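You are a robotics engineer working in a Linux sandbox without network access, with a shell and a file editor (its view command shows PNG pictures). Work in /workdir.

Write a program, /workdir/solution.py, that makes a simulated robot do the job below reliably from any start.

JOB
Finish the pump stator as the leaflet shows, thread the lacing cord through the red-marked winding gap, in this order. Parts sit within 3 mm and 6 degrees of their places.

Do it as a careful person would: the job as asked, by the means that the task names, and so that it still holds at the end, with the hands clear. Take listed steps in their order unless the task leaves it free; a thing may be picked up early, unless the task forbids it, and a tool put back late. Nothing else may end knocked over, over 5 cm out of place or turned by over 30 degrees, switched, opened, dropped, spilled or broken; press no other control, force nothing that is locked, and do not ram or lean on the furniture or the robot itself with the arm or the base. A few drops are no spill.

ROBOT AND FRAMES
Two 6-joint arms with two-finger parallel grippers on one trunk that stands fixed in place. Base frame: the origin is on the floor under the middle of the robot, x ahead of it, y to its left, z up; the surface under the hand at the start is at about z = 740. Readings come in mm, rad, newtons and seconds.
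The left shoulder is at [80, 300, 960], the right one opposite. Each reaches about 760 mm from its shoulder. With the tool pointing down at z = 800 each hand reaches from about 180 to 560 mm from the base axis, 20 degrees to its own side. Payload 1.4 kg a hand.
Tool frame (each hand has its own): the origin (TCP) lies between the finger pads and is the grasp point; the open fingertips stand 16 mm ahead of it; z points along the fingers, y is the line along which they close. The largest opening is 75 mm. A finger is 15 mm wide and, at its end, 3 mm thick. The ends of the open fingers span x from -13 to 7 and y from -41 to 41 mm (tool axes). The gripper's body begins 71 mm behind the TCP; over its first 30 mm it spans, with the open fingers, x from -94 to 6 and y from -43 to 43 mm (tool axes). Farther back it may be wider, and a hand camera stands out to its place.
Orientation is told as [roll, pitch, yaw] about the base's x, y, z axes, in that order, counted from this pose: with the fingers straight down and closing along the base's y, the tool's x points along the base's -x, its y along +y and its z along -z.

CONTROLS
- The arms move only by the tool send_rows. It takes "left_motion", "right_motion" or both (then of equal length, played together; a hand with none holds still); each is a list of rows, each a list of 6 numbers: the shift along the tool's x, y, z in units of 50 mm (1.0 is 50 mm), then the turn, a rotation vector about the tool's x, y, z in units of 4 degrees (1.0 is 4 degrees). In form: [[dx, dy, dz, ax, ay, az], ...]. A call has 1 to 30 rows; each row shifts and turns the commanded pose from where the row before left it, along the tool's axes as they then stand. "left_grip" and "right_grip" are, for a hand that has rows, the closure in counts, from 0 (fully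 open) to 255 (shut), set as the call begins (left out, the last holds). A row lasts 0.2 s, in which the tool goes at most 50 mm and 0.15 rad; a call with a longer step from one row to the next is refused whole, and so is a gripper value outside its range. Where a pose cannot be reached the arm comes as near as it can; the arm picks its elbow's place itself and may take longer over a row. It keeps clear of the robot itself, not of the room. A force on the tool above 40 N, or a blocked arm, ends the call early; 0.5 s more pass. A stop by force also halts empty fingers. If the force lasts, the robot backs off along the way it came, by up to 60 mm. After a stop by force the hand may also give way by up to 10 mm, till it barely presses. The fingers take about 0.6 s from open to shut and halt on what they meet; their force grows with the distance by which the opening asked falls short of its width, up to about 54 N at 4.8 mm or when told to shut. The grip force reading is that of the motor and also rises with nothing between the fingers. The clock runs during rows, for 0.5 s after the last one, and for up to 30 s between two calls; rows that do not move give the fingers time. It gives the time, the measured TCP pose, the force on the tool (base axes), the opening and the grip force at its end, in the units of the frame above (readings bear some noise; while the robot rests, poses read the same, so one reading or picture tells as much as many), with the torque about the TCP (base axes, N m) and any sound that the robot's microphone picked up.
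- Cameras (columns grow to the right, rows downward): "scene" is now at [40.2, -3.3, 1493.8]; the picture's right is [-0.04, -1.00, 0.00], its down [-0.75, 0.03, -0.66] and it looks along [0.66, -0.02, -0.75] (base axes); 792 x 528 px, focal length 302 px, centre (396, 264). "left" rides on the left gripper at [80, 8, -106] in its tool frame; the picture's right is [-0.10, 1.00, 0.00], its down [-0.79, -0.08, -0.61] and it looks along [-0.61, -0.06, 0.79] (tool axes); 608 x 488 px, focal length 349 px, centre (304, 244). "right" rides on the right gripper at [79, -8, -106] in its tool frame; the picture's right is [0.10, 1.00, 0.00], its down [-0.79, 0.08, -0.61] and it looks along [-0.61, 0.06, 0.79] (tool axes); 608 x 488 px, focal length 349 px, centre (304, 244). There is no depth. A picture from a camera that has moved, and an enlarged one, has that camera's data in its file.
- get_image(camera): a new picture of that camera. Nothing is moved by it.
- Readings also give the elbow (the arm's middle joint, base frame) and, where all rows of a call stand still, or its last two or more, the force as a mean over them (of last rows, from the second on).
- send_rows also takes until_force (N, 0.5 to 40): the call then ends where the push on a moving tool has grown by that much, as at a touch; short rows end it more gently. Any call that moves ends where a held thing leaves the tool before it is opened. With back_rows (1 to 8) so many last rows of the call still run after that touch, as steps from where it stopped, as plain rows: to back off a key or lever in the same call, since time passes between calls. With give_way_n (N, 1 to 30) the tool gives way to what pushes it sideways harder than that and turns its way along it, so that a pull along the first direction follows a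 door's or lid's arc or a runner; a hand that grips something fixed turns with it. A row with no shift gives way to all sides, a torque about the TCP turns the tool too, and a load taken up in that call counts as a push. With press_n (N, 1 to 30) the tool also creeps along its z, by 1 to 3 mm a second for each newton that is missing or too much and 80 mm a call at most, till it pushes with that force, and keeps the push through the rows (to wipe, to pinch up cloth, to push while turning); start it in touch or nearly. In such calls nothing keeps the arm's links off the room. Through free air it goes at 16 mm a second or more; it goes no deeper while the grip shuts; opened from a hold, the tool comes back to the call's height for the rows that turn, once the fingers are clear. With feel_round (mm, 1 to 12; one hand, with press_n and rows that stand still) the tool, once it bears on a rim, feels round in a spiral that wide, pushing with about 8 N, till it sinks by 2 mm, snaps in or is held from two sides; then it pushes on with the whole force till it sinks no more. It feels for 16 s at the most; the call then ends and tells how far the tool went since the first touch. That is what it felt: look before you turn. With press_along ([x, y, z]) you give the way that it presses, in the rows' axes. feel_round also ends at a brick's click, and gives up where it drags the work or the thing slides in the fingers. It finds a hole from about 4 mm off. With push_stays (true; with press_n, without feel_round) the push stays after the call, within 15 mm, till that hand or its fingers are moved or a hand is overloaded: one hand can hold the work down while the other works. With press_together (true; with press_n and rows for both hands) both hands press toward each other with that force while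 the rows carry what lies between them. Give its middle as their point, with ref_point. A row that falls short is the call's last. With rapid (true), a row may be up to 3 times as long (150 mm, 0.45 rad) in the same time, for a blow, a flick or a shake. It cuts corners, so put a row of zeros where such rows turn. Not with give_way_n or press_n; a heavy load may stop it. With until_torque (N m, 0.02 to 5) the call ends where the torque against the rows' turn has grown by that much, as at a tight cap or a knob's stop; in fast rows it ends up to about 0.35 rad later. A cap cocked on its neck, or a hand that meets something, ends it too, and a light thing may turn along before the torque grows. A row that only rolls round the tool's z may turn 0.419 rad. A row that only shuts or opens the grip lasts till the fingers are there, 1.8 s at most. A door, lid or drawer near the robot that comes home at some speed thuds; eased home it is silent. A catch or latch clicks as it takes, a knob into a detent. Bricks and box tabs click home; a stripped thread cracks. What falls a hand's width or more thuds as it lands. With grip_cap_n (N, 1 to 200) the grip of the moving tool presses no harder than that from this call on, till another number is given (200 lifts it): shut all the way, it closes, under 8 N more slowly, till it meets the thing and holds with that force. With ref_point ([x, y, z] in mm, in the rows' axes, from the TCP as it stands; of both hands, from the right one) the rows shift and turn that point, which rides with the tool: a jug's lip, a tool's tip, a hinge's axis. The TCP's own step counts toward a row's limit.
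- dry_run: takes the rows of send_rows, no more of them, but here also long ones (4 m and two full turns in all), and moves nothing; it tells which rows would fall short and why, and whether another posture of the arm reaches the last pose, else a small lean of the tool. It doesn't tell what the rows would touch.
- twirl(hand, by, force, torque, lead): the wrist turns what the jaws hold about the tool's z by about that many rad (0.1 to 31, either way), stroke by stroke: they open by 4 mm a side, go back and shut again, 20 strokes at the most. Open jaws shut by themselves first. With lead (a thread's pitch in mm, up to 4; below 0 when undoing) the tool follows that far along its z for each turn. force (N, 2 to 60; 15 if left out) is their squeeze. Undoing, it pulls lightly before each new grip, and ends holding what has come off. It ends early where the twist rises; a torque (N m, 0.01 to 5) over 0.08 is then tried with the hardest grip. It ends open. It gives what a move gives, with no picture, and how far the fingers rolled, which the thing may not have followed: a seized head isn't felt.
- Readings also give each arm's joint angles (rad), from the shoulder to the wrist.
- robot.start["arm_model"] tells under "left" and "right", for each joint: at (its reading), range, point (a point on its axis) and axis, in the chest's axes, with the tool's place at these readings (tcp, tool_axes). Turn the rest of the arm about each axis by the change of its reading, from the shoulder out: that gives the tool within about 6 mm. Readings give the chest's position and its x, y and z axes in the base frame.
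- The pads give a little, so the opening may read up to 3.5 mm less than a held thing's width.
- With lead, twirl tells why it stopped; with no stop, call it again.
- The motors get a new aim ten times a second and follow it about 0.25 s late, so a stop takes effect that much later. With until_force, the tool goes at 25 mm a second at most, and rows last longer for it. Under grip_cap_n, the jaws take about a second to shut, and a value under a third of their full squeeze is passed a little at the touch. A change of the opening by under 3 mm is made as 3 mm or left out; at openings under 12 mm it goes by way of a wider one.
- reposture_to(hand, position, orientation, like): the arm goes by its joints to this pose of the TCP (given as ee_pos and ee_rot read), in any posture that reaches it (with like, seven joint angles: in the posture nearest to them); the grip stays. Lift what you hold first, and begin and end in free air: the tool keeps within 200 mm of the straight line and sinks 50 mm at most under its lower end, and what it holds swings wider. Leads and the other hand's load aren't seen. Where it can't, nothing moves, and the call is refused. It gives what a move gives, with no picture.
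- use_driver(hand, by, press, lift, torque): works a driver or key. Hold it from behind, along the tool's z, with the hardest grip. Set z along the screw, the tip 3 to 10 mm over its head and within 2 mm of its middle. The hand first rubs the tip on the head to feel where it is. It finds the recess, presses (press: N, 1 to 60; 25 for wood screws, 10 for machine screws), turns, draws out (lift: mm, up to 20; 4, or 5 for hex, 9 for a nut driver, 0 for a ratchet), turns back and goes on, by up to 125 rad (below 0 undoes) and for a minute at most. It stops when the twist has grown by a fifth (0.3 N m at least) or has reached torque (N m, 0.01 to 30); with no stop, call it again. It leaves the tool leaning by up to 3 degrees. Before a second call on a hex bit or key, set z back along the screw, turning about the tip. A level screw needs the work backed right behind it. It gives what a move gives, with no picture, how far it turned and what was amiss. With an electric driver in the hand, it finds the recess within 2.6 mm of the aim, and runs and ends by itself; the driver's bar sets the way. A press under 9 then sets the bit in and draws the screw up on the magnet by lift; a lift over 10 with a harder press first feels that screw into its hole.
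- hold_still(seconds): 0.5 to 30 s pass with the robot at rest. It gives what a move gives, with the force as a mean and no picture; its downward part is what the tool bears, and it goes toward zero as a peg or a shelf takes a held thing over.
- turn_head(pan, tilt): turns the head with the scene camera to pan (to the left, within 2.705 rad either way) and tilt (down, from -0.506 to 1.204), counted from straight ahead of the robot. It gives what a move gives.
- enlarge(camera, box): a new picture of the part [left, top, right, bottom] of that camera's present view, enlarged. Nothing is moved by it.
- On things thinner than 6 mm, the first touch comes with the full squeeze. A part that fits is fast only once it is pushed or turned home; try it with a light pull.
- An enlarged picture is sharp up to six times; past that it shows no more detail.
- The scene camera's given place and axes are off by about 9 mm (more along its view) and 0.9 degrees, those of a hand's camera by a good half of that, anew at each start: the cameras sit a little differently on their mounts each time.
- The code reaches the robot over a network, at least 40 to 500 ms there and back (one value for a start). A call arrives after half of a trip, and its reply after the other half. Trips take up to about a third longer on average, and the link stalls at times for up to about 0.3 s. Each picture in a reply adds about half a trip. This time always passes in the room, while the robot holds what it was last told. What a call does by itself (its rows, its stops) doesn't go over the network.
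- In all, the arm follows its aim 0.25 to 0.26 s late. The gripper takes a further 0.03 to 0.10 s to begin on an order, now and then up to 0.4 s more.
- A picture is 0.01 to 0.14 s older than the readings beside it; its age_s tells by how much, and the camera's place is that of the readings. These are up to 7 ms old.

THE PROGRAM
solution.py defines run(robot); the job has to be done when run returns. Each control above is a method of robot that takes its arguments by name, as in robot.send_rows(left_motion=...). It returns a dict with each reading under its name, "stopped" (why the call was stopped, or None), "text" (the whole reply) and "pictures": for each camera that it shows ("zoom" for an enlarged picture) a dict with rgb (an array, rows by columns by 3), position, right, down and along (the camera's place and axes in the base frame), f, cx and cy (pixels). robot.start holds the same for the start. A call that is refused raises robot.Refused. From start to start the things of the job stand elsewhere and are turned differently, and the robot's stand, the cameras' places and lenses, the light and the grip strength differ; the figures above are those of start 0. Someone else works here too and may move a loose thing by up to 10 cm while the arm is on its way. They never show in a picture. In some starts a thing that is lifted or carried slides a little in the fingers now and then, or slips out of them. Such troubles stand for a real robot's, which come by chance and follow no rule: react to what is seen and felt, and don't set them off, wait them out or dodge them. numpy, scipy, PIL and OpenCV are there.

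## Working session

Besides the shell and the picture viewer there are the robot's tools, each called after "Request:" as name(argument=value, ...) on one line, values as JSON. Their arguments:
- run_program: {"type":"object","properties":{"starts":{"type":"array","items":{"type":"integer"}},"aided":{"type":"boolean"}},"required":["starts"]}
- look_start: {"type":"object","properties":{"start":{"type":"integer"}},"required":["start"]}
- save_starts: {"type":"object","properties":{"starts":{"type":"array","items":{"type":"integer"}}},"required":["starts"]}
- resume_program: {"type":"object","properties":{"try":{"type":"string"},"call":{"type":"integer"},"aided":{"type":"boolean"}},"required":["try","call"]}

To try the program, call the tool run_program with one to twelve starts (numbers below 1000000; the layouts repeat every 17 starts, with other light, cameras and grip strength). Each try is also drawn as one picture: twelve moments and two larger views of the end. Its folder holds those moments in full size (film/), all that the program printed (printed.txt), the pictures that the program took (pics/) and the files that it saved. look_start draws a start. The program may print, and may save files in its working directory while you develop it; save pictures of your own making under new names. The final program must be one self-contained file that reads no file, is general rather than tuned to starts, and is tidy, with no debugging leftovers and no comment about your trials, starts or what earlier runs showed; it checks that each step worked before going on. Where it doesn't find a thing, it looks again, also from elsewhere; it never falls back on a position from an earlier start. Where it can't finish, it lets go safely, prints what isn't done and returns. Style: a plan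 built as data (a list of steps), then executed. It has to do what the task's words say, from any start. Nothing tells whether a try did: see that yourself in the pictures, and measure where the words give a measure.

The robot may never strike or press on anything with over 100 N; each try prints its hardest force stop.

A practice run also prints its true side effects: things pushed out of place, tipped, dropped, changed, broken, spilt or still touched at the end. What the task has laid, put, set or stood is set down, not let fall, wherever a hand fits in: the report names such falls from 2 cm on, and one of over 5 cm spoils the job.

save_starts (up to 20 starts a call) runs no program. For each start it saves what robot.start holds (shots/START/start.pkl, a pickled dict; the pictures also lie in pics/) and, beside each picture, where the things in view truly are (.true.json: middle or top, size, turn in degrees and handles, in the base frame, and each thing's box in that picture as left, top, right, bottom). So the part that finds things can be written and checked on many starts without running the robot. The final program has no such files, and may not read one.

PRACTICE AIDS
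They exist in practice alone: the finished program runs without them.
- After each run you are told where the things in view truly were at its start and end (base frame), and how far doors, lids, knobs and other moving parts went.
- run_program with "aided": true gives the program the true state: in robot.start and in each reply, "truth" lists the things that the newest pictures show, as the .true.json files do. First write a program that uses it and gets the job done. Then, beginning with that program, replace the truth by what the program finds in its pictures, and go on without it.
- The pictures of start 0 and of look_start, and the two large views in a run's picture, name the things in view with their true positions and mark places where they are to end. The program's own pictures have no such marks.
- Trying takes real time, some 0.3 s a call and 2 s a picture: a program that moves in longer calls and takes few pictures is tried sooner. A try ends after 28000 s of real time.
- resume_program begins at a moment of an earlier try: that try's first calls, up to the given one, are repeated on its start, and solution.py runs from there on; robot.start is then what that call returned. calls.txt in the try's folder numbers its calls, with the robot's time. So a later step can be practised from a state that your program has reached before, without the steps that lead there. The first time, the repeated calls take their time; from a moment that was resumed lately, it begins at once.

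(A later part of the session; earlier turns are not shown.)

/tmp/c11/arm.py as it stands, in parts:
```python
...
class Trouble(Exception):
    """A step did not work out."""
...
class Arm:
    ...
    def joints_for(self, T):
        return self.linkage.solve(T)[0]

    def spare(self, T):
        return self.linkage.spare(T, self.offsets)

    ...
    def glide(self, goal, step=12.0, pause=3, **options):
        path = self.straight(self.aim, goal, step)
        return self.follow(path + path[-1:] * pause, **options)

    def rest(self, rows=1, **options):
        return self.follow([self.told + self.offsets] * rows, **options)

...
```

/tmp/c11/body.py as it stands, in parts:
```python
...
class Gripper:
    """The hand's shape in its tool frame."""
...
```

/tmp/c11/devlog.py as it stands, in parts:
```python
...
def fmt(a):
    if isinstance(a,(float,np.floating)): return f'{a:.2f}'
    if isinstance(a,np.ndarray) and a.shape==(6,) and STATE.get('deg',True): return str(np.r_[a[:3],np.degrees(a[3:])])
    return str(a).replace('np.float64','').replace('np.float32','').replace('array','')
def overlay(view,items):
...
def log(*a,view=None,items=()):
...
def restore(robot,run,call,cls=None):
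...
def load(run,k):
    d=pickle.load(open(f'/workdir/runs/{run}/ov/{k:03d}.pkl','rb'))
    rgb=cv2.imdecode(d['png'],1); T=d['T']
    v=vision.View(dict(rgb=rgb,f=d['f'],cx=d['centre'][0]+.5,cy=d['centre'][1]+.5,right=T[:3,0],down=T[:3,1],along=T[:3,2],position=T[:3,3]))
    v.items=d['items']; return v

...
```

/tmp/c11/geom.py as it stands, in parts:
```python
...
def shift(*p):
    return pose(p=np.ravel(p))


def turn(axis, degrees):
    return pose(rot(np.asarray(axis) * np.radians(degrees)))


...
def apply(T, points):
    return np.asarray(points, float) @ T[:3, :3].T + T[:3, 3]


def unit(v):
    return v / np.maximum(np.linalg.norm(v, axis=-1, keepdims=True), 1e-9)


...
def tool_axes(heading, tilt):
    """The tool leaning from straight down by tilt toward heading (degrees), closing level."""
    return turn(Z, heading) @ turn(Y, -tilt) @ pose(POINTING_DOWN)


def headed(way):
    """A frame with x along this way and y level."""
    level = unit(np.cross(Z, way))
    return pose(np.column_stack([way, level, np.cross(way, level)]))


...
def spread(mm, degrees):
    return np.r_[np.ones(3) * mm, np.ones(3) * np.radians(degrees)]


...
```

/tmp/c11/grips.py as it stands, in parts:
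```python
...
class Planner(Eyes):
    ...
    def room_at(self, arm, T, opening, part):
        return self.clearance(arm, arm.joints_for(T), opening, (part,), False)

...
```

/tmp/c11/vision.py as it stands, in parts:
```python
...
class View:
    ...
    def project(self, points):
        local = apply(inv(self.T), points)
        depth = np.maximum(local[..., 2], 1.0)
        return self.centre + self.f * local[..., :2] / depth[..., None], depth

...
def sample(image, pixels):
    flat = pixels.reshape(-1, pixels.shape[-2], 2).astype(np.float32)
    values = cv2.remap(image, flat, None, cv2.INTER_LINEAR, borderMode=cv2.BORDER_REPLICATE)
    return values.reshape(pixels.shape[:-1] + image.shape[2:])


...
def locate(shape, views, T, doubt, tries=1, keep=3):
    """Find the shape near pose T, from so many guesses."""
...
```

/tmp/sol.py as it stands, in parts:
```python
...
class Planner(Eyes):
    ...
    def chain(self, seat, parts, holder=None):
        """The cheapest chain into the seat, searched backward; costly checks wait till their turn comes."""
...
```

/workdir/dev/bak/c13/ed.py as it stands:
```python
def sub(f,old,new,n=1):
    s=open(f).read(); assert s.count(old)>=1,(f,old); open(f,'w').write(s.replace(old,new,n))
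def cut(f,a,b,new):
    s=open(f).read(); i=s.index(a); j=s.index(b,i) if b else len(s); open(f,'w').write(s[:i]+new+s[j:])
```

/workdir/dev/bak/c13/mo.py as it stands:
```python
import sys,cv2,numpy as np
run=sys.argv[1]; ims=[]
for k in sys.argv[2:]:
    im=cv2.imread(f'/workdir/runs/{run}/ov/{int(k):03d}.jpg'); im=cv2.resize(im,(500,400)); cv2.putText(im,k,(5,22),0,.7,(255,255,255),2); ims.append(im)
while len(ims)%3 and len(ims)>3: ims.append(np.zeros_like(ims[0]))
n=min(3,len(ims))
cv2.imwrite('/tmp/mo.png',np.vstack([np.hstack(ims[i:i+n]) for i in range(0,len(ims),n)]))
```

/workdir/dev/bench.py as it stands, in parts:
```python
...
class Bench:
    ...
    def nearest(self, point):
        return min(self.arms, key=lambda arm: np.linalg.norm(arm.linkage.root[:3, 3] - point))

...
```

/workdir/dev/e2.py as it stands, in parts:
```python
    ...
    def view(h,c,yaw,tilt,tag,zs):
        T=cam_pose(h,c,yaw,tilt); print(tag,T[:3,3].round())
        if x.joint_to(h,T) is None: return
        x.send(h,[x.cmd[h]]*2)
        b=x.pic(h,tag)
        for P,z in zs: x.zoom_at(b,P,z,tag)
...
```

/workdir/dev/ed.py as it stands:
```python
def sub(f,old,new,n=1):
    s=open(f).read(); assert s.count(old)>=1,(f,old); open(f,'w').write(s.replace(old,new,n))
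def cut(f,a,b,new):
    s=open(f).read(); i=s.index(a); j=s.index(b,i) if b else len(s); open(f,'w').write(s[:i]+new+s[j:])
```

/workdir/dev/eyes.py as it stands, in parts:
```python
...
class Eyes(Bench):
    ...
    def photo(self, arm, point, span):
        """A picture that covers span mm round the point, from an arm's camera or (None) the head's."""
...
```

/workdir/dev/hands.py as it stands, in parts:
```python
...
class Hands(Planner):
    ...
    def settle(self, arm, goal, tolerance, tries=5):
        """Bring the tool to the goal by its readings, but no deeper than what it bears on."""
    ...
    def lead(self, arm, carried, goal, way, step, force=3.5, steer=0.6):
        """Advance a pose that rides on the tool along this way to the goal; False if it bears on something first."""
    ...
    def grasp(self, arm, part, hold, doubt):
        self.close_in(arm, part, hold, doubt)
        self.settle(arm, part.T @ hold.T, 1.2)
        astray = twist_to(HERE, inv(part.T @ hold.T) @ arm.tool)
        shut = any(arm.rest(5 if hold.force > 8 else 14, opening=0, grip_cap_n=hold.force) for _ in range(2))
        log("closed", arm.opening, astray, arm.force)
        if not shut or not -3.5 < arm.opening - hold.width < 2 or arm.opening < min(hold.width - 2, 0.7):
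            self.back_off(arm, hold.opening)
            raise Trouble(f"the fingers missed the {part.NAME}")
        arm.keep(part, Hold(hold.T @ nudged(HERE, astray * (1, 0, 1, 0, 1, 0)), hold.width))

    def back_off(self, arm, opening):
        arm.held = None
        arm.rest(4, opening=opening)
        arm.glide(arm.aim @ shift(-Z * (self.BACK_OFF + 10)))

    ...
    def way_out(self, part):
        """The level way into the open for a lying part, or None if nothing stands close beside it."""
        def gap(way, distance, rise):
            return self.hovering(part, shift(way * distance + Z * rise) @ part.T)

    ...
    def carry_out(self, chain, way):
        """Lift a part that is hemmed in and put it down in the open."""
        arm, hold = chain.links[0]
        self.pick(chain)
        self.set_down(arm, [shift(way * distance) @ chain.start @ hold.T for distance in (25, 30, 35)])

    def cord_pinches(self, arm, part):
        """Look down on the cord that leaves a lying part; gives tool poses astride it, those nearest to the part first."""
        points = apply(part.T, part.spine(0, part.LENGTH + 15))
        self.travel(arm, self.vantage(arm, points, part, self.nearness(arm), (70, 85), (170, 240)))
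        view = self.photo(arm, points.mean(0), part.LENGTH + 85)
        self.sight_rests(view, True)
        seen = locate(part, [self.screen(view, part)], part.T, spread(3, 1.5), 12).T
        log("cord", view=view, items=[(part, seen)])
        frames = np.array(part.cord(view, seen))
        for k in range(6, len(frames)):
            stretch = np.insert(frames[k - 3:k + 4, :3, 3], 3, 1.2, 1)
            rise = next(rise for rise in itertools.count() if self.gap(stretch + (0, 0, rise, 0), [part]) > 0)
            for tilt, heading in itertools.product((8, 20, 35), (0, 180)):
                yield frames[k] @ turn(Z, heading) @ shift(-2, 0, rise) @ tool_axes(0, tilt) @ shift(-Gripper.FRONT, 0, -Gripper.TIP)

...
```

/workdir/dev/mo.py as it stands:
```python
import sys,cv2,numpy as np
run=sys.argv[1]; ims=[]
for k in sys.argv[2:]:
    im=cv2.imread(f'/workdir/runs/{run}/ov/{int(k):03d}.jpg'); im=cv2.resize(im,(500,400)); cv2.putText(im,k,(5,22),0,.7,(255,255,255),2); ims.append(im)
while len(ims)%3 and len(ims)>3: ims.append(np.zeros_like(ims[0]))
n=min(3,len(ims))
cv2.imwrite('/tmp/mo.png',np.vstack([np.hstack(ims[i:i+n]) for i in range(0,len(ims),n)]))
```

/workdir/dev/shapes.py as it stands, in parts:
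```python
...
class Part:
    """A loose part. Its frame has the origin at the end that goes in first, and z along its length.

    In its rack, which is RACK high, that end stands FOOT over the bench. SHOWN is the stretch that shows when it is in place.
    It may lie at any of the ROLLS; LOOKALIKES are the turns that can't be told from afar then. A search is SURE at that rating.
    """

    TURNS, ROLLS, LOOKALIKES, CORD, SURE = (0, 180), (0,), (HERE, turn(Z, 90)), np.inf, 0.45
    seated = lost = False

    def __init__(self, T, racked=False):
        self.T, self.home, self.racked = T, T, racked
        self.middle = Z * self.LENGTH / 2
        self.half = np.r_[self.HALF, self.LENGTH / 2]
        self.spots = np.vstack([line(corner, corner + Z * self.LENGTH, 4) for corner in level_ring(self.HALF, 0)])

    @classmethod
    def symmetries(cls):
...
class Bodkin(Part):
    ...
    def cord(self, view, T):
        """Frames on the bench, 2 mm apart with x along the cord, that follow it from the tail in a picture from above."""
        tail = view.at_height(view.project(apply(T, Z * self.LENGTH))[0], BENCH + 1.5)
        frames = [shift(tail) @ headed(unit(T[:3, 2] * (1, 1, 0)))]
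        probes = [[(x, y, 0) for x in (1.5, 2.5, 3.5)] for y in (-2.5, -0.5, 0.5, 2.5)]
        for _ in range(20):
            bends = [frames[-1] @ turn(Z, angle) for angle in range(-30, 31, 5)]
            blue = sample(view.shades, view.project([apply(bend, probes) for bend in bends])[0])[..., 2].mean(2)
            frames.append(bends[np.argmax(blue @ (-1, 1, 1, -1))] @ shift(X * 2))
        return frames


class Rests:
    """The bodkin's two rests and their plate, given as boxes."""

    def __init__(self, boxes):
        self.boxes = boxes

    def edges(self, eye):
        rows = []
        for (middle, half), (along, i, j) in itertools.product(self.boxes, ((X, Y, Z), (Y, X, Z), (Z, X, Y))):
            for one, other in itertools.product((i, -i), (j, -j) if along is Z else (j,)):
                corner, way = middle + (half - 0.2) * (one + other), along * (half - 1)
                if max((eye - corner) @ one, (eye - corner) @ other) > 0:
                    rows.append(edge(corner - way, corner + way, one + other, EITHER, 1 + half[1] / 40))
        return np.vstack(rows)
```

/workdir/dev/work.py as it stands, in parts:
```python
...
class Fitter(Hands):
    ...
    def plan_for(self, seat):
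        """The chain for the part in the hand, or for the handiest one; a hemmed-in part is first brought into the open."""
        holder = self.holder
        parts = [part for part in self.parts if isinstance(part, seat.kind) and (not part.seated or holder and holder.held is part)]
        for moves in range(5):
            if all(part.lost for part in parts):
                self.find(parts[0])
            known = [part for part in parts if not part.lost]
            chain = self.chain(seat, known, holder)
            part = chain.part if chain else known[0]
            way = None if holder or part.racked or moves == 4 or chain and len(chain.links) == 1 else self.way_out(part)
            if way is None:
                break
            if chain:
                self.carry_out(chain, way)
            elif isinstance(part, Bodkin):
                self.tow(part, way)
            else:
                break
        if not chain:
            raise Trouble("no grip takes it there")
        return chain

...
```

```bash
cd /workdir; dev/py dev/mo.py 041_start169 19 20 21; cp /tmp/mo.png /tmp/a.png; dev/py dev/mo.py 041_start203 19 20 21 29 30 31; dev/py -c "
import cv2,numpy as np
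cv2.imwrite('/tmp/mo.png',np.vstack([cv2.imread('/tmp/a.png'),cv2.imread('/tmp/mo.png')]))"; grep -E "rests|study|cord" runs/041_start186/log.txt | cut -c1-220 | head -8; sed -n '/ tow /,/astride/p' runs/041_start169/log.txt | cut -c1-130;  sed -n '/ tow /,/astride/p' runs/041_start203/log.txt | cut -c1-130 | head -14
```

```text
   83 c33 t93 rests 0.86 154 [-2.65  0.11  1.64 -0.05 -0.03  0.43] [ov13]
   96 c33 t93 study [(0, (0.6), (0.77), ([ -54. , -148.8,  -92.8]), ([-0.06, -1.  ,  0.03])), (0, (0.61), (0.65), ([ -55.2, -148.5,  -89.7]), ([-1.  ,  0.01,  0.01])), (0, (0.6), (0.77), ([ -54. , -148.8,  -92.8]), ([0.0
  106 c35 t108 rests 0.86 185 [ 0.23 -1.78  0.58 -0.12 -0.16  0.41] [ov15]
  109 c35 t108 study [((0.9), (0.48), (0.52), ([ -54.8, -148.9,  -92.8]), ([-1.  ,  0.01, -0.  ])), ((0.89), (0.7), (0.87), ([ -53.9, -149.1,  -95. ]), ([-0.06, -1.  ,  0.01])), ((0.89), (0.7), (0.87), ([ -53.9, -149.1, 
  221 c39 t154 rests 0.77 157 [ 2.05 -1.26  1.85  0.03  0.17 -0.16] [ov17]
  222 c39 t154 cord [ov18]
  241 c42 t168 rests 0.84 164 [-1.06 -1.39  2.49  0.03  0.12 -0.22] [ov20]
  242 c42 t168 cord [ov21]
  230 c41 t158 tow right [ 0.11  0.32 -0.94] [ -3.31 -10.91  20.41] 
  230 c41 t158 route [0, 1] 1.29 14 25 
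  234 c43 t166   settle [-0.81 -0.83 -2.55] [ 0.31 -0.02  0.91] 
  235 c44 t167   settle [0.07 0.1  0.15] [0.93 0.37 0.39] 
  235 c44 t167   lead 13.85 [0.07 0.1  0.  ] lag [-0.58 -0.56 -1.88] [0.93 0.37 0.39] 
  235 c45 t169   lead 12.05 [-0.22 -0.41  0.  ] lag [-0.83 -1.02 -2.59] [-1.38 -0.68  1.54] 
  236 c46 t170   lead 10.38 [-0.52 -0.01  0.  ] lag [-1.26 -0.86 -3.42] [0.09 0.43 1.03] 
  237 c47 t171   lead 7.66 [-0.12 -0.2   0.  ] lag [-1.17 -1.06 -3.2 ] [0.67 0.15 0.81] 
  238 c48 t172   lead 5.97 [0.97 0.32 0.  ] lag [-0.16 -0.66 -4.  ] [0.02 0.11 0.84] 
  238 c49 t173   lead 4.97 [0.47 0.52 0.  ] lag [-0.08 -0.27 -5.5 ] [-2.81 -1.97  3.04] 
  239 c50 t173 astride [ov19]
  221 c39 t154 tow right [ 0.04  0.13 -0.99] [-0.91 -6.29 19.81] 
  221 c39 t154 route [0, 4, 1] 1.72 14 25 
  226 c41 t163   settle [-1.42 -1.75 -2.67] [-0.02  0.29  1.04] 
  227 c42 t164   settle [-0.13 -0.2   0.24] [1.17 1.04 0.67] 
  227 c42 t164   lead 13.76 [-0.13 -0.2   0.  ] lag [-1.27 -1.59 -1.89] [1.17 1.04 0.67] 
  228 c43 t166   lead 11.59 [-0.02 -0.39  0.  ] lag [-1.24 -1.91 -2.22] [0.27 0.18 1.49] 
  229 c44 t167   lead 9.07 [1.07 0.65 0.  ] lag [-0.16 -1.1  -2.21] [-1.61 -0.86  0.61] 
  230 c45 t168   lead 5.96 [0.87 0.84 0.  ] lag [ 0.28 -0.52 -1.6 ] [-3.06 -2.    1.45] 
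  230 c46 t170   lead 5.95 [0.97 0.54 0.  ] lag [ 0.9  -0.32 -4.08] [-4.53 -2.44  2.17] 
  231 c47 t171   lead 5.85 [1.06 0.33 0.  ] lag [ 1.58 -0.21 -6.49] [-3.44 -2.1   2.95] 
  232 c48 t171 astride [ov19]
  312 c65 t242 tow right [ 0.01  0.14 -0.99] [ 0.22 -9.44 19.77] 
  312 c65 t242 route [0, 1] 1.25 13.29 25 
  317 c67 t250   settle [ 1.51  0.4  -1.33] [0.05 0.02 0.77] 
```

View /tmp/mo.png

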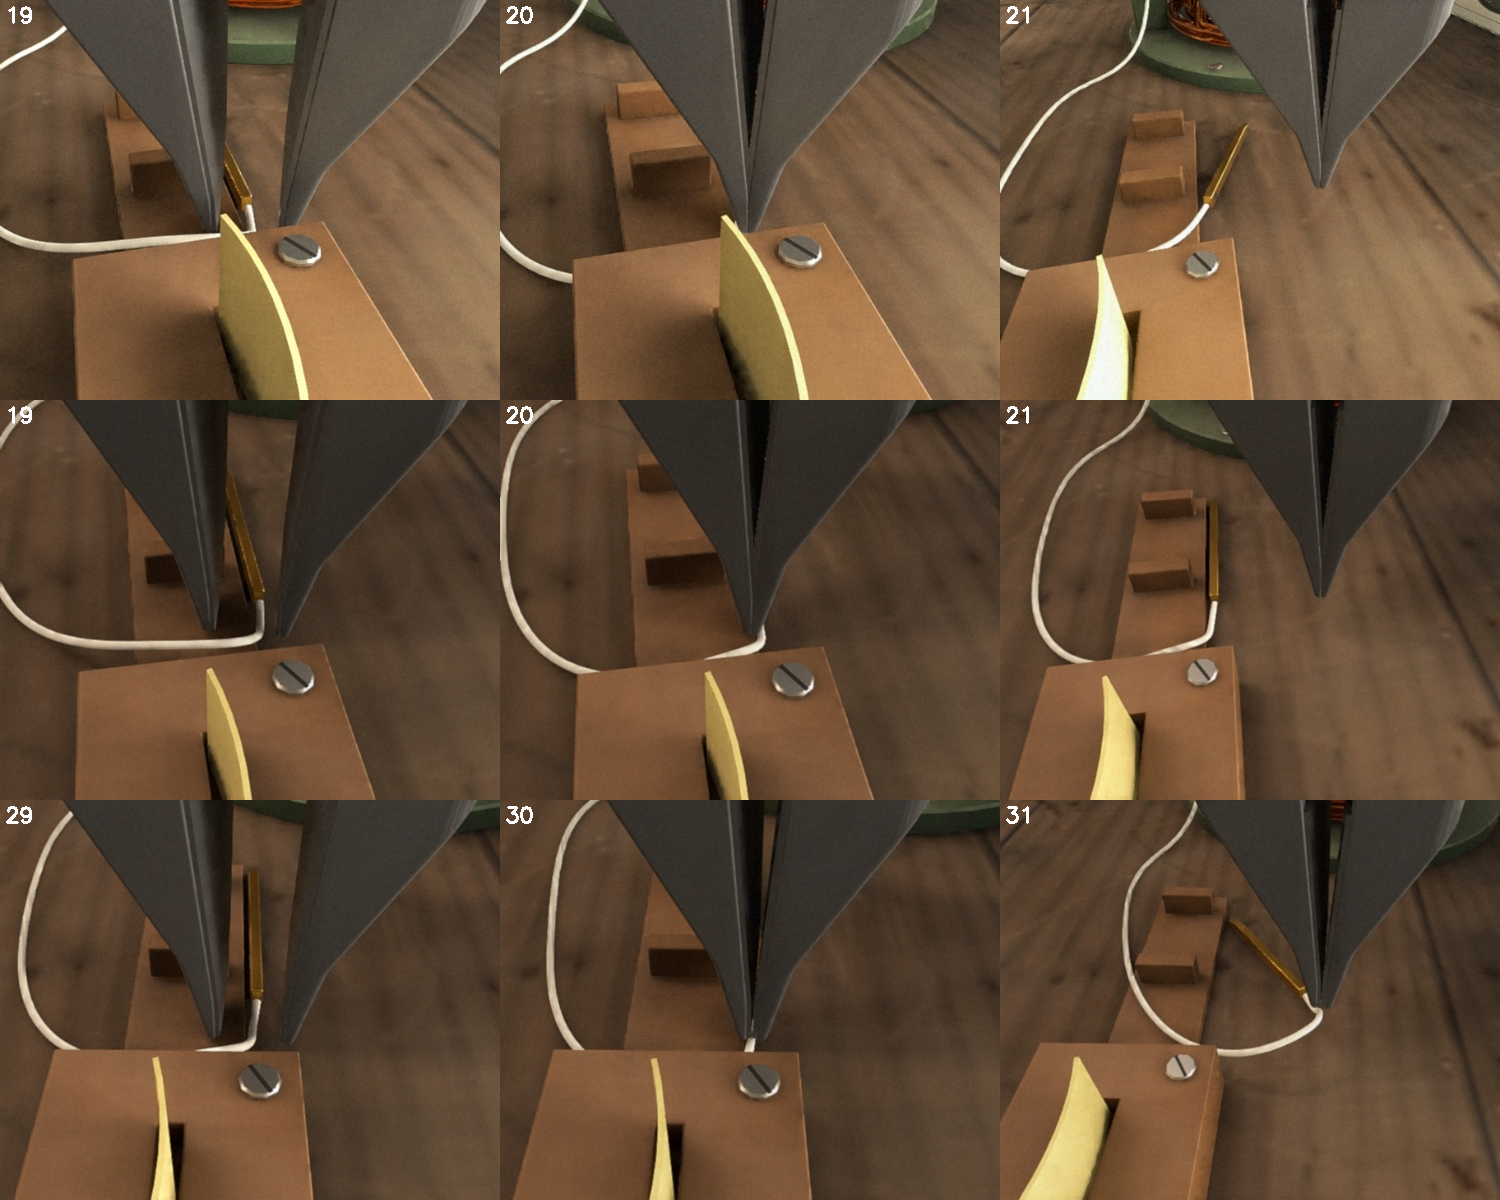

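```bash
cd /workdir/dev; cat > e_.py <<'EOF'
from ed import *
cut('hands.py','        frames = np.array(part.cord(view, seen))',None,'''        frames = part.cord(view, seen)
        rises = [next(rise for rise in itertools.count() if self.gap(np.r_[T[:3, 3] + Z * rise, 1.2][None], [part]) > 0) for T in frames]
        return [shift(Z * min(rises[k - 1:k + 2])) @ frames[k] @ tool_axes(heading, tilt) @ shift(1 - Gripper.FRONT, 0, -Gripper.TIP)
                for k in range(6, len(frames)) for heading in (0, 180, 30, 210, -30, 150) for tilt in (20, 8, 35)]

    def tow(self, part, way):
        """Pinch the cord of a part that no grip fits round, and draw it along this way."""
        arm, opening = self.nearest(part.centre), 12
        for margin, tool in itertools.product((8, 4, 0), self.cord_pinches(arm, part)):
            pinch = (apply(tool, Z * Gripper.TIP) - part.tail) * (1, 1, 0)
            haul = way * (np.linalg.norm(pinch) - pinch @ way + 22)
            stroke = np.array([shift(Z * 30) @ tool, tool, shift(haul + Z * 9) @ tool])
            if arm.spare(stroke).min() > 12 and all(self.room_at(arm, T, opening + margin, part) > 0.5 for T in stroke):
                break
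        else:
            raise Trouble(f"no finger reaches the {part.NAME}")
        log("tow", margin, haul, arm.name, tool[:3, 2], apply(tool, (6, 0, 16)))
        self.travel(arm, arm.joints_for(stroke[0]), opening)
        self.settle(arm, shift(Z * 6) @ tool, 2)
        self.lead(arm, HERE, shift(-Z * 8) @ tool, -Z, 2.5)
        log("astride", view=self.photo(arm, part.tail, 100))
        arm.rest(5, opening=0, grip_cap_n=20)
        log("pinched", arm.opening, view=self.photo(arm, part.tail, 100))
        part.T, part.lost = shift(way * 15) @ part.T, True
        arm.glide(shift(Z * 9) @ arm.tool, 4)
        arm.glide(shift(haul) @ arm.aim, 4)
        log("towed", arm.opening, view=self.photo(arm, part.tail, 140))
        self.back_off(arm, opening)
''')
sub('hands.py','pinch = (apply','pinched = (apply'); sub('hands.py','np.linalg.norm(pinch) - pinch @','np.linalg.norm(pinched) - pinched @')
EOF
./py e_.py; rm e_.py
cat > t1.py <<'EOF'
import devlog,pickle,sys,os
devlog.STATE['offline']=True
from job import *
for run,cp,k in (('041_start169',37,18),('041_start186',35,18),('041_start186',35,21),('041_start203',36,18),('041_start220',36,18)):
    job=devlog.restore(None,run,cp,Job); v=devlog.load(run,k); p=job.parts[-1]; arm=job.arms[1]; v.arm=arm
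    def travel(a,j,o=None):
        if o: raise KeyError
    job.travel=travel; job.vantage=lambda *a,**k:None; job.photo=lambda *a:v
    try: job.tow(p,job.way_out(p))
    except KeyError: pass
EOF
./py t1.py | sed 's/array//g; s/np.float64//g' | cut -c1-200 | grep -v "cord"
```

```text
    1 c37 t0 rests 0.79 143 [-0.91  1.84  0.09 -0.11 -0.02  0.01] 
    1 c37 t0 tow 8 [32.61  0.35 -0.  ] right [ 0.08  0.11 -0.99] [ -58.33 -195.19  -89.5 ] 
    2 c35 t0 rests 0.77 153 [ 2.1  -1.22  0.14  0.05  0.15  0.  ] Traceback (most recent call last):
  File "/workdir/dev/t1.py", line 9, in <module>
    try: job.tow(p,job.way_out(p))
         ~~~~~~~^^^^^^^^^^^^^^^^^^
  File "/workdir/dev/hands.py", line 309, in tow
    raise Trouble(f"no finger reaches the {part.NAME}")
arm.Trouble: no finger reaches the lacing bodkin
```

```bash
cd /workdir/dev; cat > t2.py <<'EOF'
import devlog,pickle,sys,os
devlog.STATE['offline']=True
from job import *
run,cp,k=('041_start186',35,18)
job=devlog.restore(None,run,cp,Job); v=devlog.load(run,k); p=job.parts[-1]; arm=job.arms[1]; v.arm=arm
print(p.T,p.centre,p.tail,job.way_out(p),job.racks[Separator][-3])
EOF
./py t2.py; grep study ../runs/041_start186/log.txt | head -2| tr -d '()' | tr -s ' '; cd ..; dev/py dev/mo.py 041_start186 14 16 18
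```

```text
[[   1.     -0.06   -0.01  -53.76]
 [  -0.      0.01   -1.   -120.09]
 [   0.06    1.      0.01  -92.41]
 [   0.      0.      0.      1.  ]] [ -53.91 -149.09  -92.19] [ -54.06 -178.08  -91.97] [ 1.   -0.01  0.  ] (array([ -71.33, -163.41,  -93.  ]), array([14, 44,  2]))
 96 c33 t93 study [0, 0.6, 0.77, [ -54. , -148.8, -92.8], [-0.06, -1. , 0.03], 0, 0.61, 0.65, [ -55.2, -148.5, -89.7], [-1. , 0.01, 0.01], 0, 0.6, 0.77, [ -54. , -148.8, -92.8], [0.06, 1. , 0.03], 0, 0.44, 0.58, [ -55.4, -153.4, -89.6], [ 1. , -0.02, 0.02], 0, 0.72, 0.81, [ -53.5, -149.5, -93.2], [-0.06, 1. , 0.01], 0, 0.37, 0.4, [ -55.5, -150. , -89.5], [1. , 0.01, 0.04], 0, 0.72, 0.81, [ -53.5, -149.5, -93.2], [ 0.06, -1. , 0.01], 0, 0.42, 0.47, [ -55.7, -150. , -89.4], [-1. , -0.02, 0.03]] [ov14]
 109 c35 t108 study [0.9, 0.48, 0.52, [ -54.8, -148.9, -92.8], [-1. , 0.01, -0. ], 0.89, 0.7, 0.87, [ -53.9, -149.1, -95. ], [-0.06, -1. , 0.01], 0.89, 0.7, 0.87, [ -53.9, -149.1, -95. ], [0.06, 1. , 0.01], 0.74, 0.4, 0.4, [ -55.3, -153.4, -89.8], [ 1. , -0.02, 0.01]] [ov16]
```

View /tmp/mo.png

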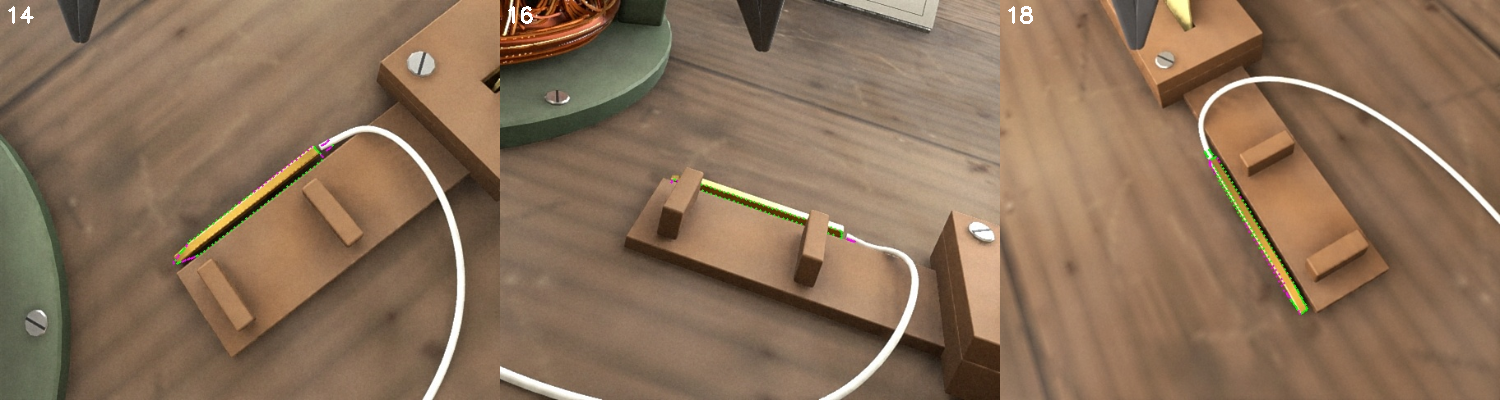

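```bash
cd /workdir/dev; cat >> t2.py <<'EOF'
fr=p.cord(v,v.items[0][1])
print(np.array([T[:3,3].round() for T in fr[::2]]).T)
job.travel=lambda *a:None; job.vantage=lambda *a,**k:None; job.photo=lambda *a:v
way=job.way_out(p)
for i,tool in enumerate(job.cord_pinches(arm,p)):
    stroke = np.array([shift(Z * 30) @ tool, tool, shift(way*35 + Z * 9) @ tool])
    if arm.spare(stroke).min()>12 and 30<i<80: print(i,apply(tool,(6,0,16)),tool[:3,2],[round(float(job.room_at(arm,T,12,p)),1) for T in stroke])
EOF
./py t2.py | tail -32
```

```text
 [  -0.      0.01   -1.   -120.09]
 [   0.06    1.      0.01  -92.41]
 [   0.      0.      0.      1.  ]] [ -53.91 -149.09  -92.19] [ -54.06 -178.08  -91.97] [ 1.   -0.01  0.  ] (array([ -71.33, -163.41,  -93.  ]), array([14, 44,  2]))
[[ -52.  -52.  -53.  -54.  -55.  -58.  -61.  -65.  -68.  -72.  -76.]
 [-180. -184. -188. -192. -195. -198. -201. -203. -204. -205. -205.]
 [ -94.  -94.  -94.  -94.  -94.  -94.  -94.  -94.  -94.  -94.  -94.]]
    1 c35 t0 rests 0.77 153 [ 2.1  -1.22  0.14  0.05  0.15  0.  ] 
    1 c35 t0 cord 
33 [ -54.66 -193.57  -93.5 ] [ 0.26  0.22 -0.94] [13.4, -1.9, 10.2]
34 [ -54.66 -193.57  -93.5 ] [ 0.11  0.09 -0.99] [13.5, -1.9, 10.4]
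35 [ -54.66 -193.57  -93.5 ] [ 0.44  0.37 -0.82] [13.2, -2.7, 9.9]
39 [ -55.5  -195.38  -89.5 ] [ 0.14  0.31 -0.94] [17.4, 1.2, 14.2]
40 [ -55.5  -195.38  -89.5 ] [ 0.06  0.13 -0.99] [17.5, 1.4, 14.4]
41 [ -55.5  -195.38  -89.5 ] [ 0.24  0.52 -0.82] [17.2, -0.9, 13.9]
45 [ -55.5  -195.38  -89.5 ] [-0.03  0.34 -0.94] [19.0, 1.2, 14.2]
46 [ -55.5  -195.38  -89.5 ] [-0.01  0.14 -0.99] [19.1, 1.4, 14.4]
47 [ -55.5  -195.38  -89.5 ] [-0.05  0.57 -0.82] [18.9, 0.9, 13.9]
51 [ -55.5  -195.38  -89.5 ] [ 0.28  0.2  -0.94] [16.0, 0.2, 14.2]
52 [ -55.5  -195.38  -89.5 ] [ 0.11  0.08 -0.99] [16.2, 1.4, 14.4]
53 [ -55.5  -195.38  -89.5 ] [ 0.47  0.33 -0.82] [15.8, -2.0, 13.9]
57 [ -56.65 -197.02  -89.5 ] [ 0.2   0.28 -0.94] [16.1, 0.2, 14.2]
58 [ -56.65 -197.02  -89.5 ] [ 0.08  0.11 -0.99] [16.3, 1.4, 14.4]
59 [ -56.65 -197.02  -89.5 ] [ 0.33  0.47 -0.82] [15.9, -2.4, 13.9]
63 [ -56.65 -197.02  -89.5 ] [ 0.03  0.34 -0.94] [18.1, 1.2, 14.1]
64 [ -56.65 -197.02  -89.5 ] [ 0.01  0.14 -0.99] [18.2, 1.4, 14.4]
65 [ -56.65 -197.02  -89.5 ] [ 0.05  0.57 -0.82] [18.0, -0.3, 12.0]
69 [ -56.65 -197.02  -89.5 ] [ 0.31  0.15 -0.94] [15.4, -1.5, 14.2]
70 [ -56.65 -197.02  -89.5 ] [ 0.13  0.06 -0.99] [15.6, -0.3, 14.4]
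71 [ -56.65 -197.02  -89.5 ] [ 0.52  0.24 -0.82] [15.2, -2.8, 13.9]
75 [ -58.06 -198.44  -89.5 ] [ 0.24  0.24 -0.94] [15.4, -1.7, 14.2]
76 [ -58.06 -198.44  -89.5 ] [ 0.1   0.1  -0.99] [15.6, -0.2, 14.4]
77 [ -58.06 -198.44  -89.5 ] [ 0.4   0.41 -0.82] [15.2, -3.6, 13.9]
```

```bash
cd /workdir/dev; sed -n '/^def locate/,/^def scan/p' vision.py | head -40; cat > e_.py <<'EOF'
from ed import *
cut('shapes.py','        frames = [shift(tail) @ headed','\n\nclass Rests','''        traces = [(0, [shift(tail) @ headed(unit(T[:3, 2] * (1, 1, 0))) @ shift(Y * aside)]) for aside in range(-3, 4)]
        probes = [[(x, y, 0) for x in (0.5, 1.5, 2.5)] for y in (-2.5, -0.5, 0.5, 2.5)]
        for _ in range(20):
            bends = [(score, frames, frames[-1] @ turn(Z, angle)) for score, frames in traces for angle in range(-24, 25, 6)]
            blue = sample(view.shades, view.project([apply(bend, probes) for _, _, bend in bends])[0])[..., 2].mean(2)
            traces = [(score + ridge, frames + [bend @ shift(X * 2)]) for (score, frames, bend), ridge in zip(bends, blue @ (-1, 1, 1, -1))]
            traces = heapq.nlargest(30, traces, key=lambda trace: trace[0])
        return traces[0][1]
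''')
EOF
./py e_.py; rm e_.py; cat >> t1.py <<'EOF'
    except Trouble as e: print(e)
    fr=p.cord(v,locate(p,[v],p.T,spread(3,1.5),12).T)
    print([int(np.degrees(np.arctan2(T[1,0],T[0,0]))) for T in fr])
EOF
./py t1.py | sed 's/array//g; s/np.float64//g' | cut -c1-200 | grep -v "cord"
```

```text
def locate(shape, views, T, doubt, tries=1, keep=3):
    """Find the shape near pose T, from so many guesses."""
    covariance = np.diag(doubt ** 2) if doubt.ndim == 1 else doubt
    sight = unit(T[:3, 3] - views[0].T[:3, 3])
    chance = np.random.default_rng(len(views) + tries)
    guesses = [T]
    for depth in np.linspace(-2, 2, tries - 1) * np.sqrt(sight @ covariance[:3, :3] @ sight):
        guesses.append(nudged(T, np.r_[sight * depth, chance.multivariate_normal(np.zeros(6), covariance)[3:]]))
    return best_fit(shape, views, guesses, 2.5 * np.sqrt(np.diag(covariance)[:3].max()), T, doubt, keep)


def slopes_of(view, cue):
    """How steeply the cue falls in each of 16 directions, at half the picture's size and with a margin."""
    smooth = cv2.GaussianBlur(view.shades @ np.float32(cue), (0, 0), 1.5)
    dx, dy = (cv2.Sobel(smooth, cv2.CV_32F, k, 1 - k)[::2, ::2] / 2 for k in (1, 0))
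    return [np.pad(saturated(np.maximum(-dx * float(np.cos(a)) - dy * float(np.sin(a)), 0)), 150) for a in np.arange(16) * np.pi / 8]


def scan(view, slopes, edges, middle, count):
    1 c37 t0 rests 0.79 143 [-0.91  1.84  0.09 -0.11 -0.02  0.01] 
    1 c37 t0 tow 8 [32.28  0.35 -0.  ] right [ 0.08  0.11 -0.99] [ -58.1  -195.18  -89.5 ] 
[-89, -77, -101, -95, -95, -113, -101, -113, -125, -137, -149, -155, -161, -167, -173, -179, -173, 168, 174, 174, 168]
    3 c35 t0 rests 0.77 153 [ 2.1  -1.22  0.14  0.05  0.15  0.  ] 
no finger reaches the lacing bodkin
[-89, -107, -101, -95, -95, -107, -113, -107, -113, -119, -131, -143, -143, -143, -149, -161, -167, -167, -173, 174, -173]
    5 c35 t0 rests 0.85 161 [ 0.95 -2.61  0.14  0.05  0.11 -0.11] 
no finger reaches the lacing bodkin
[-89, -89, -95, -95, -95, -107, -107, -107, -119, -125, -131, -143, -143, -149, -155, -167, -167, -167, 174, -173, 174]
    8 c36 t0 rests 0.84 169 [-0.05  3.39  0.09 -0.1  -0.07 -0.  ] 
    8 c36 t0 tow 8 [31.01  0.03 -0.  ] right [ 0.1   0.33 -0.94] [ -59.5  -194.79  -89.5 ] 
[-89, -83, -95, -89, -95, -119, -101, -113, -137, -143, -155, -161, -167, -173, -179, -179, 174, 174, 174, 162, 168]
   10 c36 t0 rests 0.77 147 [-0.3  -0.32  0.07 -0.02 -0.06  0.01] 
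   10 c36 t0 tow 8 [35.25  0.13 -0.  ] right [ 0.07  0.12 -0.99] [ -57.99 -196.69  -89.5 ] 
[-89, -89, -89, -89, -95, -119, -95, -95, -113, -119, -125, -149, -155, -161, -173, -161, -179, 174, -179, 162, 174]
```

```bash
cd /workdir/dev; cat > e_.py <<'EOF'
from ed import *
cut('shapes.py','            bends = [(score, frames, frames','            traces = heapq','''            bends = [(score - angle ** 2 / 1000, frames, frames[-1] @ turn(Z, angle))
                     for score, frames in traces for angle in range(-24, 25, 6)]
            blue = sample(view.shades, view.project([apply(bend, probes) for _, _, bend in bends])[0])[..., 2].mean(2)
            traces = [(score + across @ (-1, 1, 1, -1), frames + [bend @ shift(X * 2)])
                      for (score, frames, bend), across in zip(bends, blue)]
''')
sub('hands.py','rises[k - 1:k + 2]','rises[k - 2:k + 3]')
cut('hands.py','    def tow(self','        self.settle(arm, shift(Z * 6) @ tool, 2)','''    def towing(self, part, way, opening):
        """An arm, a roomy pose of its tool astride the part's cord, and the haul that takes the part along this way."""
        nearest = self.nearest(part.centre)
        for arm in (nearest, nearest.partner):
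            for margin, tool in itertools.product((8, 4, 0), self.cord_pinches(arm, part)):
                pinched = (apply(tool, Z * Gripper.TIP) - part.tail) * (1, 1, 0)
                haul = way * (np.linalg.norm(pinched) - pinched @ way + 22)
                stroke = np.array([shift(Z * 30) @ tool, tool, shift(haul + Z * 9) @ tool])
                if arm.spare(stroke).min() > 12 and all(self.room_at(arm, T, opening + margin, part) > 0.5 for T in stroke):
                    log("tow", margin, haul, arm.name, tool[:3, 2], apply(tool, (6, 0, 16)))
                    return arm, tool, haul
        raise Trouble(f"no finger reaches the {part.NAME}")

    def tow(self, part, way, opening=12):
        """Pinch the cord of a part that no grip fits round, and draw it along this way."""
        arm, tool, haul = self.towing(part, way, opening)
        self.travel(arm, arm.joints_for(shift(Z * 30) @ tool), opening)
''')
EOF
./py e_.py; rm e_.py; ./py t1.py | sed 's/array//g; s/np.float64//g' | cut -c1-200 | grep -v "cord\|rests"
```

```text
    1 c37 t0 tow 8 [37.42  0.4  -0.  ] right [ 0.1   0.33 -0.94] [ -59.58 -196.64  -89.5 ] 
[-89, -89, -89, -95, -95, -107, -107, -113, -125, -137, -149, -155, -161, -173, -173, -173, -179, 174, 174, 168, 168]
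    6 c35 t0 tow 8 [35.08 -0.18  0.  ] right [ 0.07  0.12 -0.99] [ -56.38 -197.02  -89.5 ] 
[-89, -89, -89, -95, -101, -101, -107, -113, -113, -119, -131, -137, -143, -149, -155, -161, -161, -167, -173, -179, -179]
    9 c35 t0 tow 8 [39.93 -0.21  0.  ] right [ 0.03  0.34 -0.94] [ -57.56 -198.49  -89.5 ] 
[-89, -89, -95, -95, -95, -107, -107, -107, -113, -125, -131, -137, -143, -149, -155, -161, -167, -173, -179, -179, -179]
   11 c36 t0 tow 8 [33.55  0.03 -0.  ] right [ 0.06  0.13 -0.99] [ -61.18 -196.13  -89.5 ] 
[-89, -89, -89, -89, -101, -107, -107, -119, -131, -143, -155, -161, -173, -173, -179, -179, 174, 174, 174, 168, 168]
   14 c36 t0 tow 8 [39.8   0.15 -0.  ] right [ 0.1   0.33 -0.94] [ -59.51 -198.16  -89.5 ] 
[-89, -89, -89, -89, -101, -101, -101, -101, -113, -119, -137, -143, -155, -161, -167, -173, -179, -179, 174, 168, 168]
```

```bash
cd /workdir/dev; cat > e_.py <<'EOF'
from ed import *
cut('work.py','            way = None if holder or part.racked','        if not chain:','''            stubborn = isinstance(part, Bodkin) and (not chain or part.misses > 1)
            awkward = (stubborn or chain and len(chain.links) > 1) and not (holder or part.racked or moves == 4)
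            way = self.way_out(part) if awkward else None
            if way is None:
                break
            if stubborn:
                self.tow(part, way)
            else:
                self.carry_out(chain, way)
''')
sub('shapes.py','    seated = lost = False\n','    seated, lost, misses = False, False, 0\n')
sub('hands.py','''        arm, tool, haul = self.towing''','''        part.misses = 0
        arm, tool, haul = self.towing''')
sub('hands.py','''            self.back_off(arm, hold.opening)
            raise Trouble(f"the fingers missed''','''            part.lost, part.misses = not (part.racked or arm.partner.held), part.misses + 1
            self.back_off(arm, hold.opening)
            raise Trouble(f"the fingers missed''')
EOF
./py e_.py; rm e_.py; grep -n "def width" -B2 -A4 shapes.py; sed -n '/def plan_for/,/return chain/p' work.py; ./py build.py /tmp/sol.py | grep -v ^unused
```

```text
    def plan_for(self, seat):
        """The chain for the part in the hand, or for the handiest one; a hemmed-in part is first brought into the open."""
        holder = self.holder
        parts = [part for part in self.parts if isinstance(part, seat.kind) and (not part.seated or holder and holder.held is part)]
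        for moves in range(5):
            if all(part.lost for part in parts):
                self.find(parts[0])
            known = [part for part in parts if not part.lost]
            chain = self.chain(seat, known, holder)
            part = chain.part if chain else known[0]
            stubborn = isinstance(part, Bodkin) and (not chain or part.misses > 1)
            awkward = (stubborn or chain and len(chain.links) > 1) and not (holder or part.racked or moves == 4)
            way = self.way_out(part) if awkward else None
            if way is None:
                break
            if stubborn:
                self.tow(part, way)
            else:
                self.carry_out(chain, way)
        if not chain:
            raise Trouble("no grip takes it there")
        return chain
never used: []
self.? : []
long lines: [] lines 2545
```

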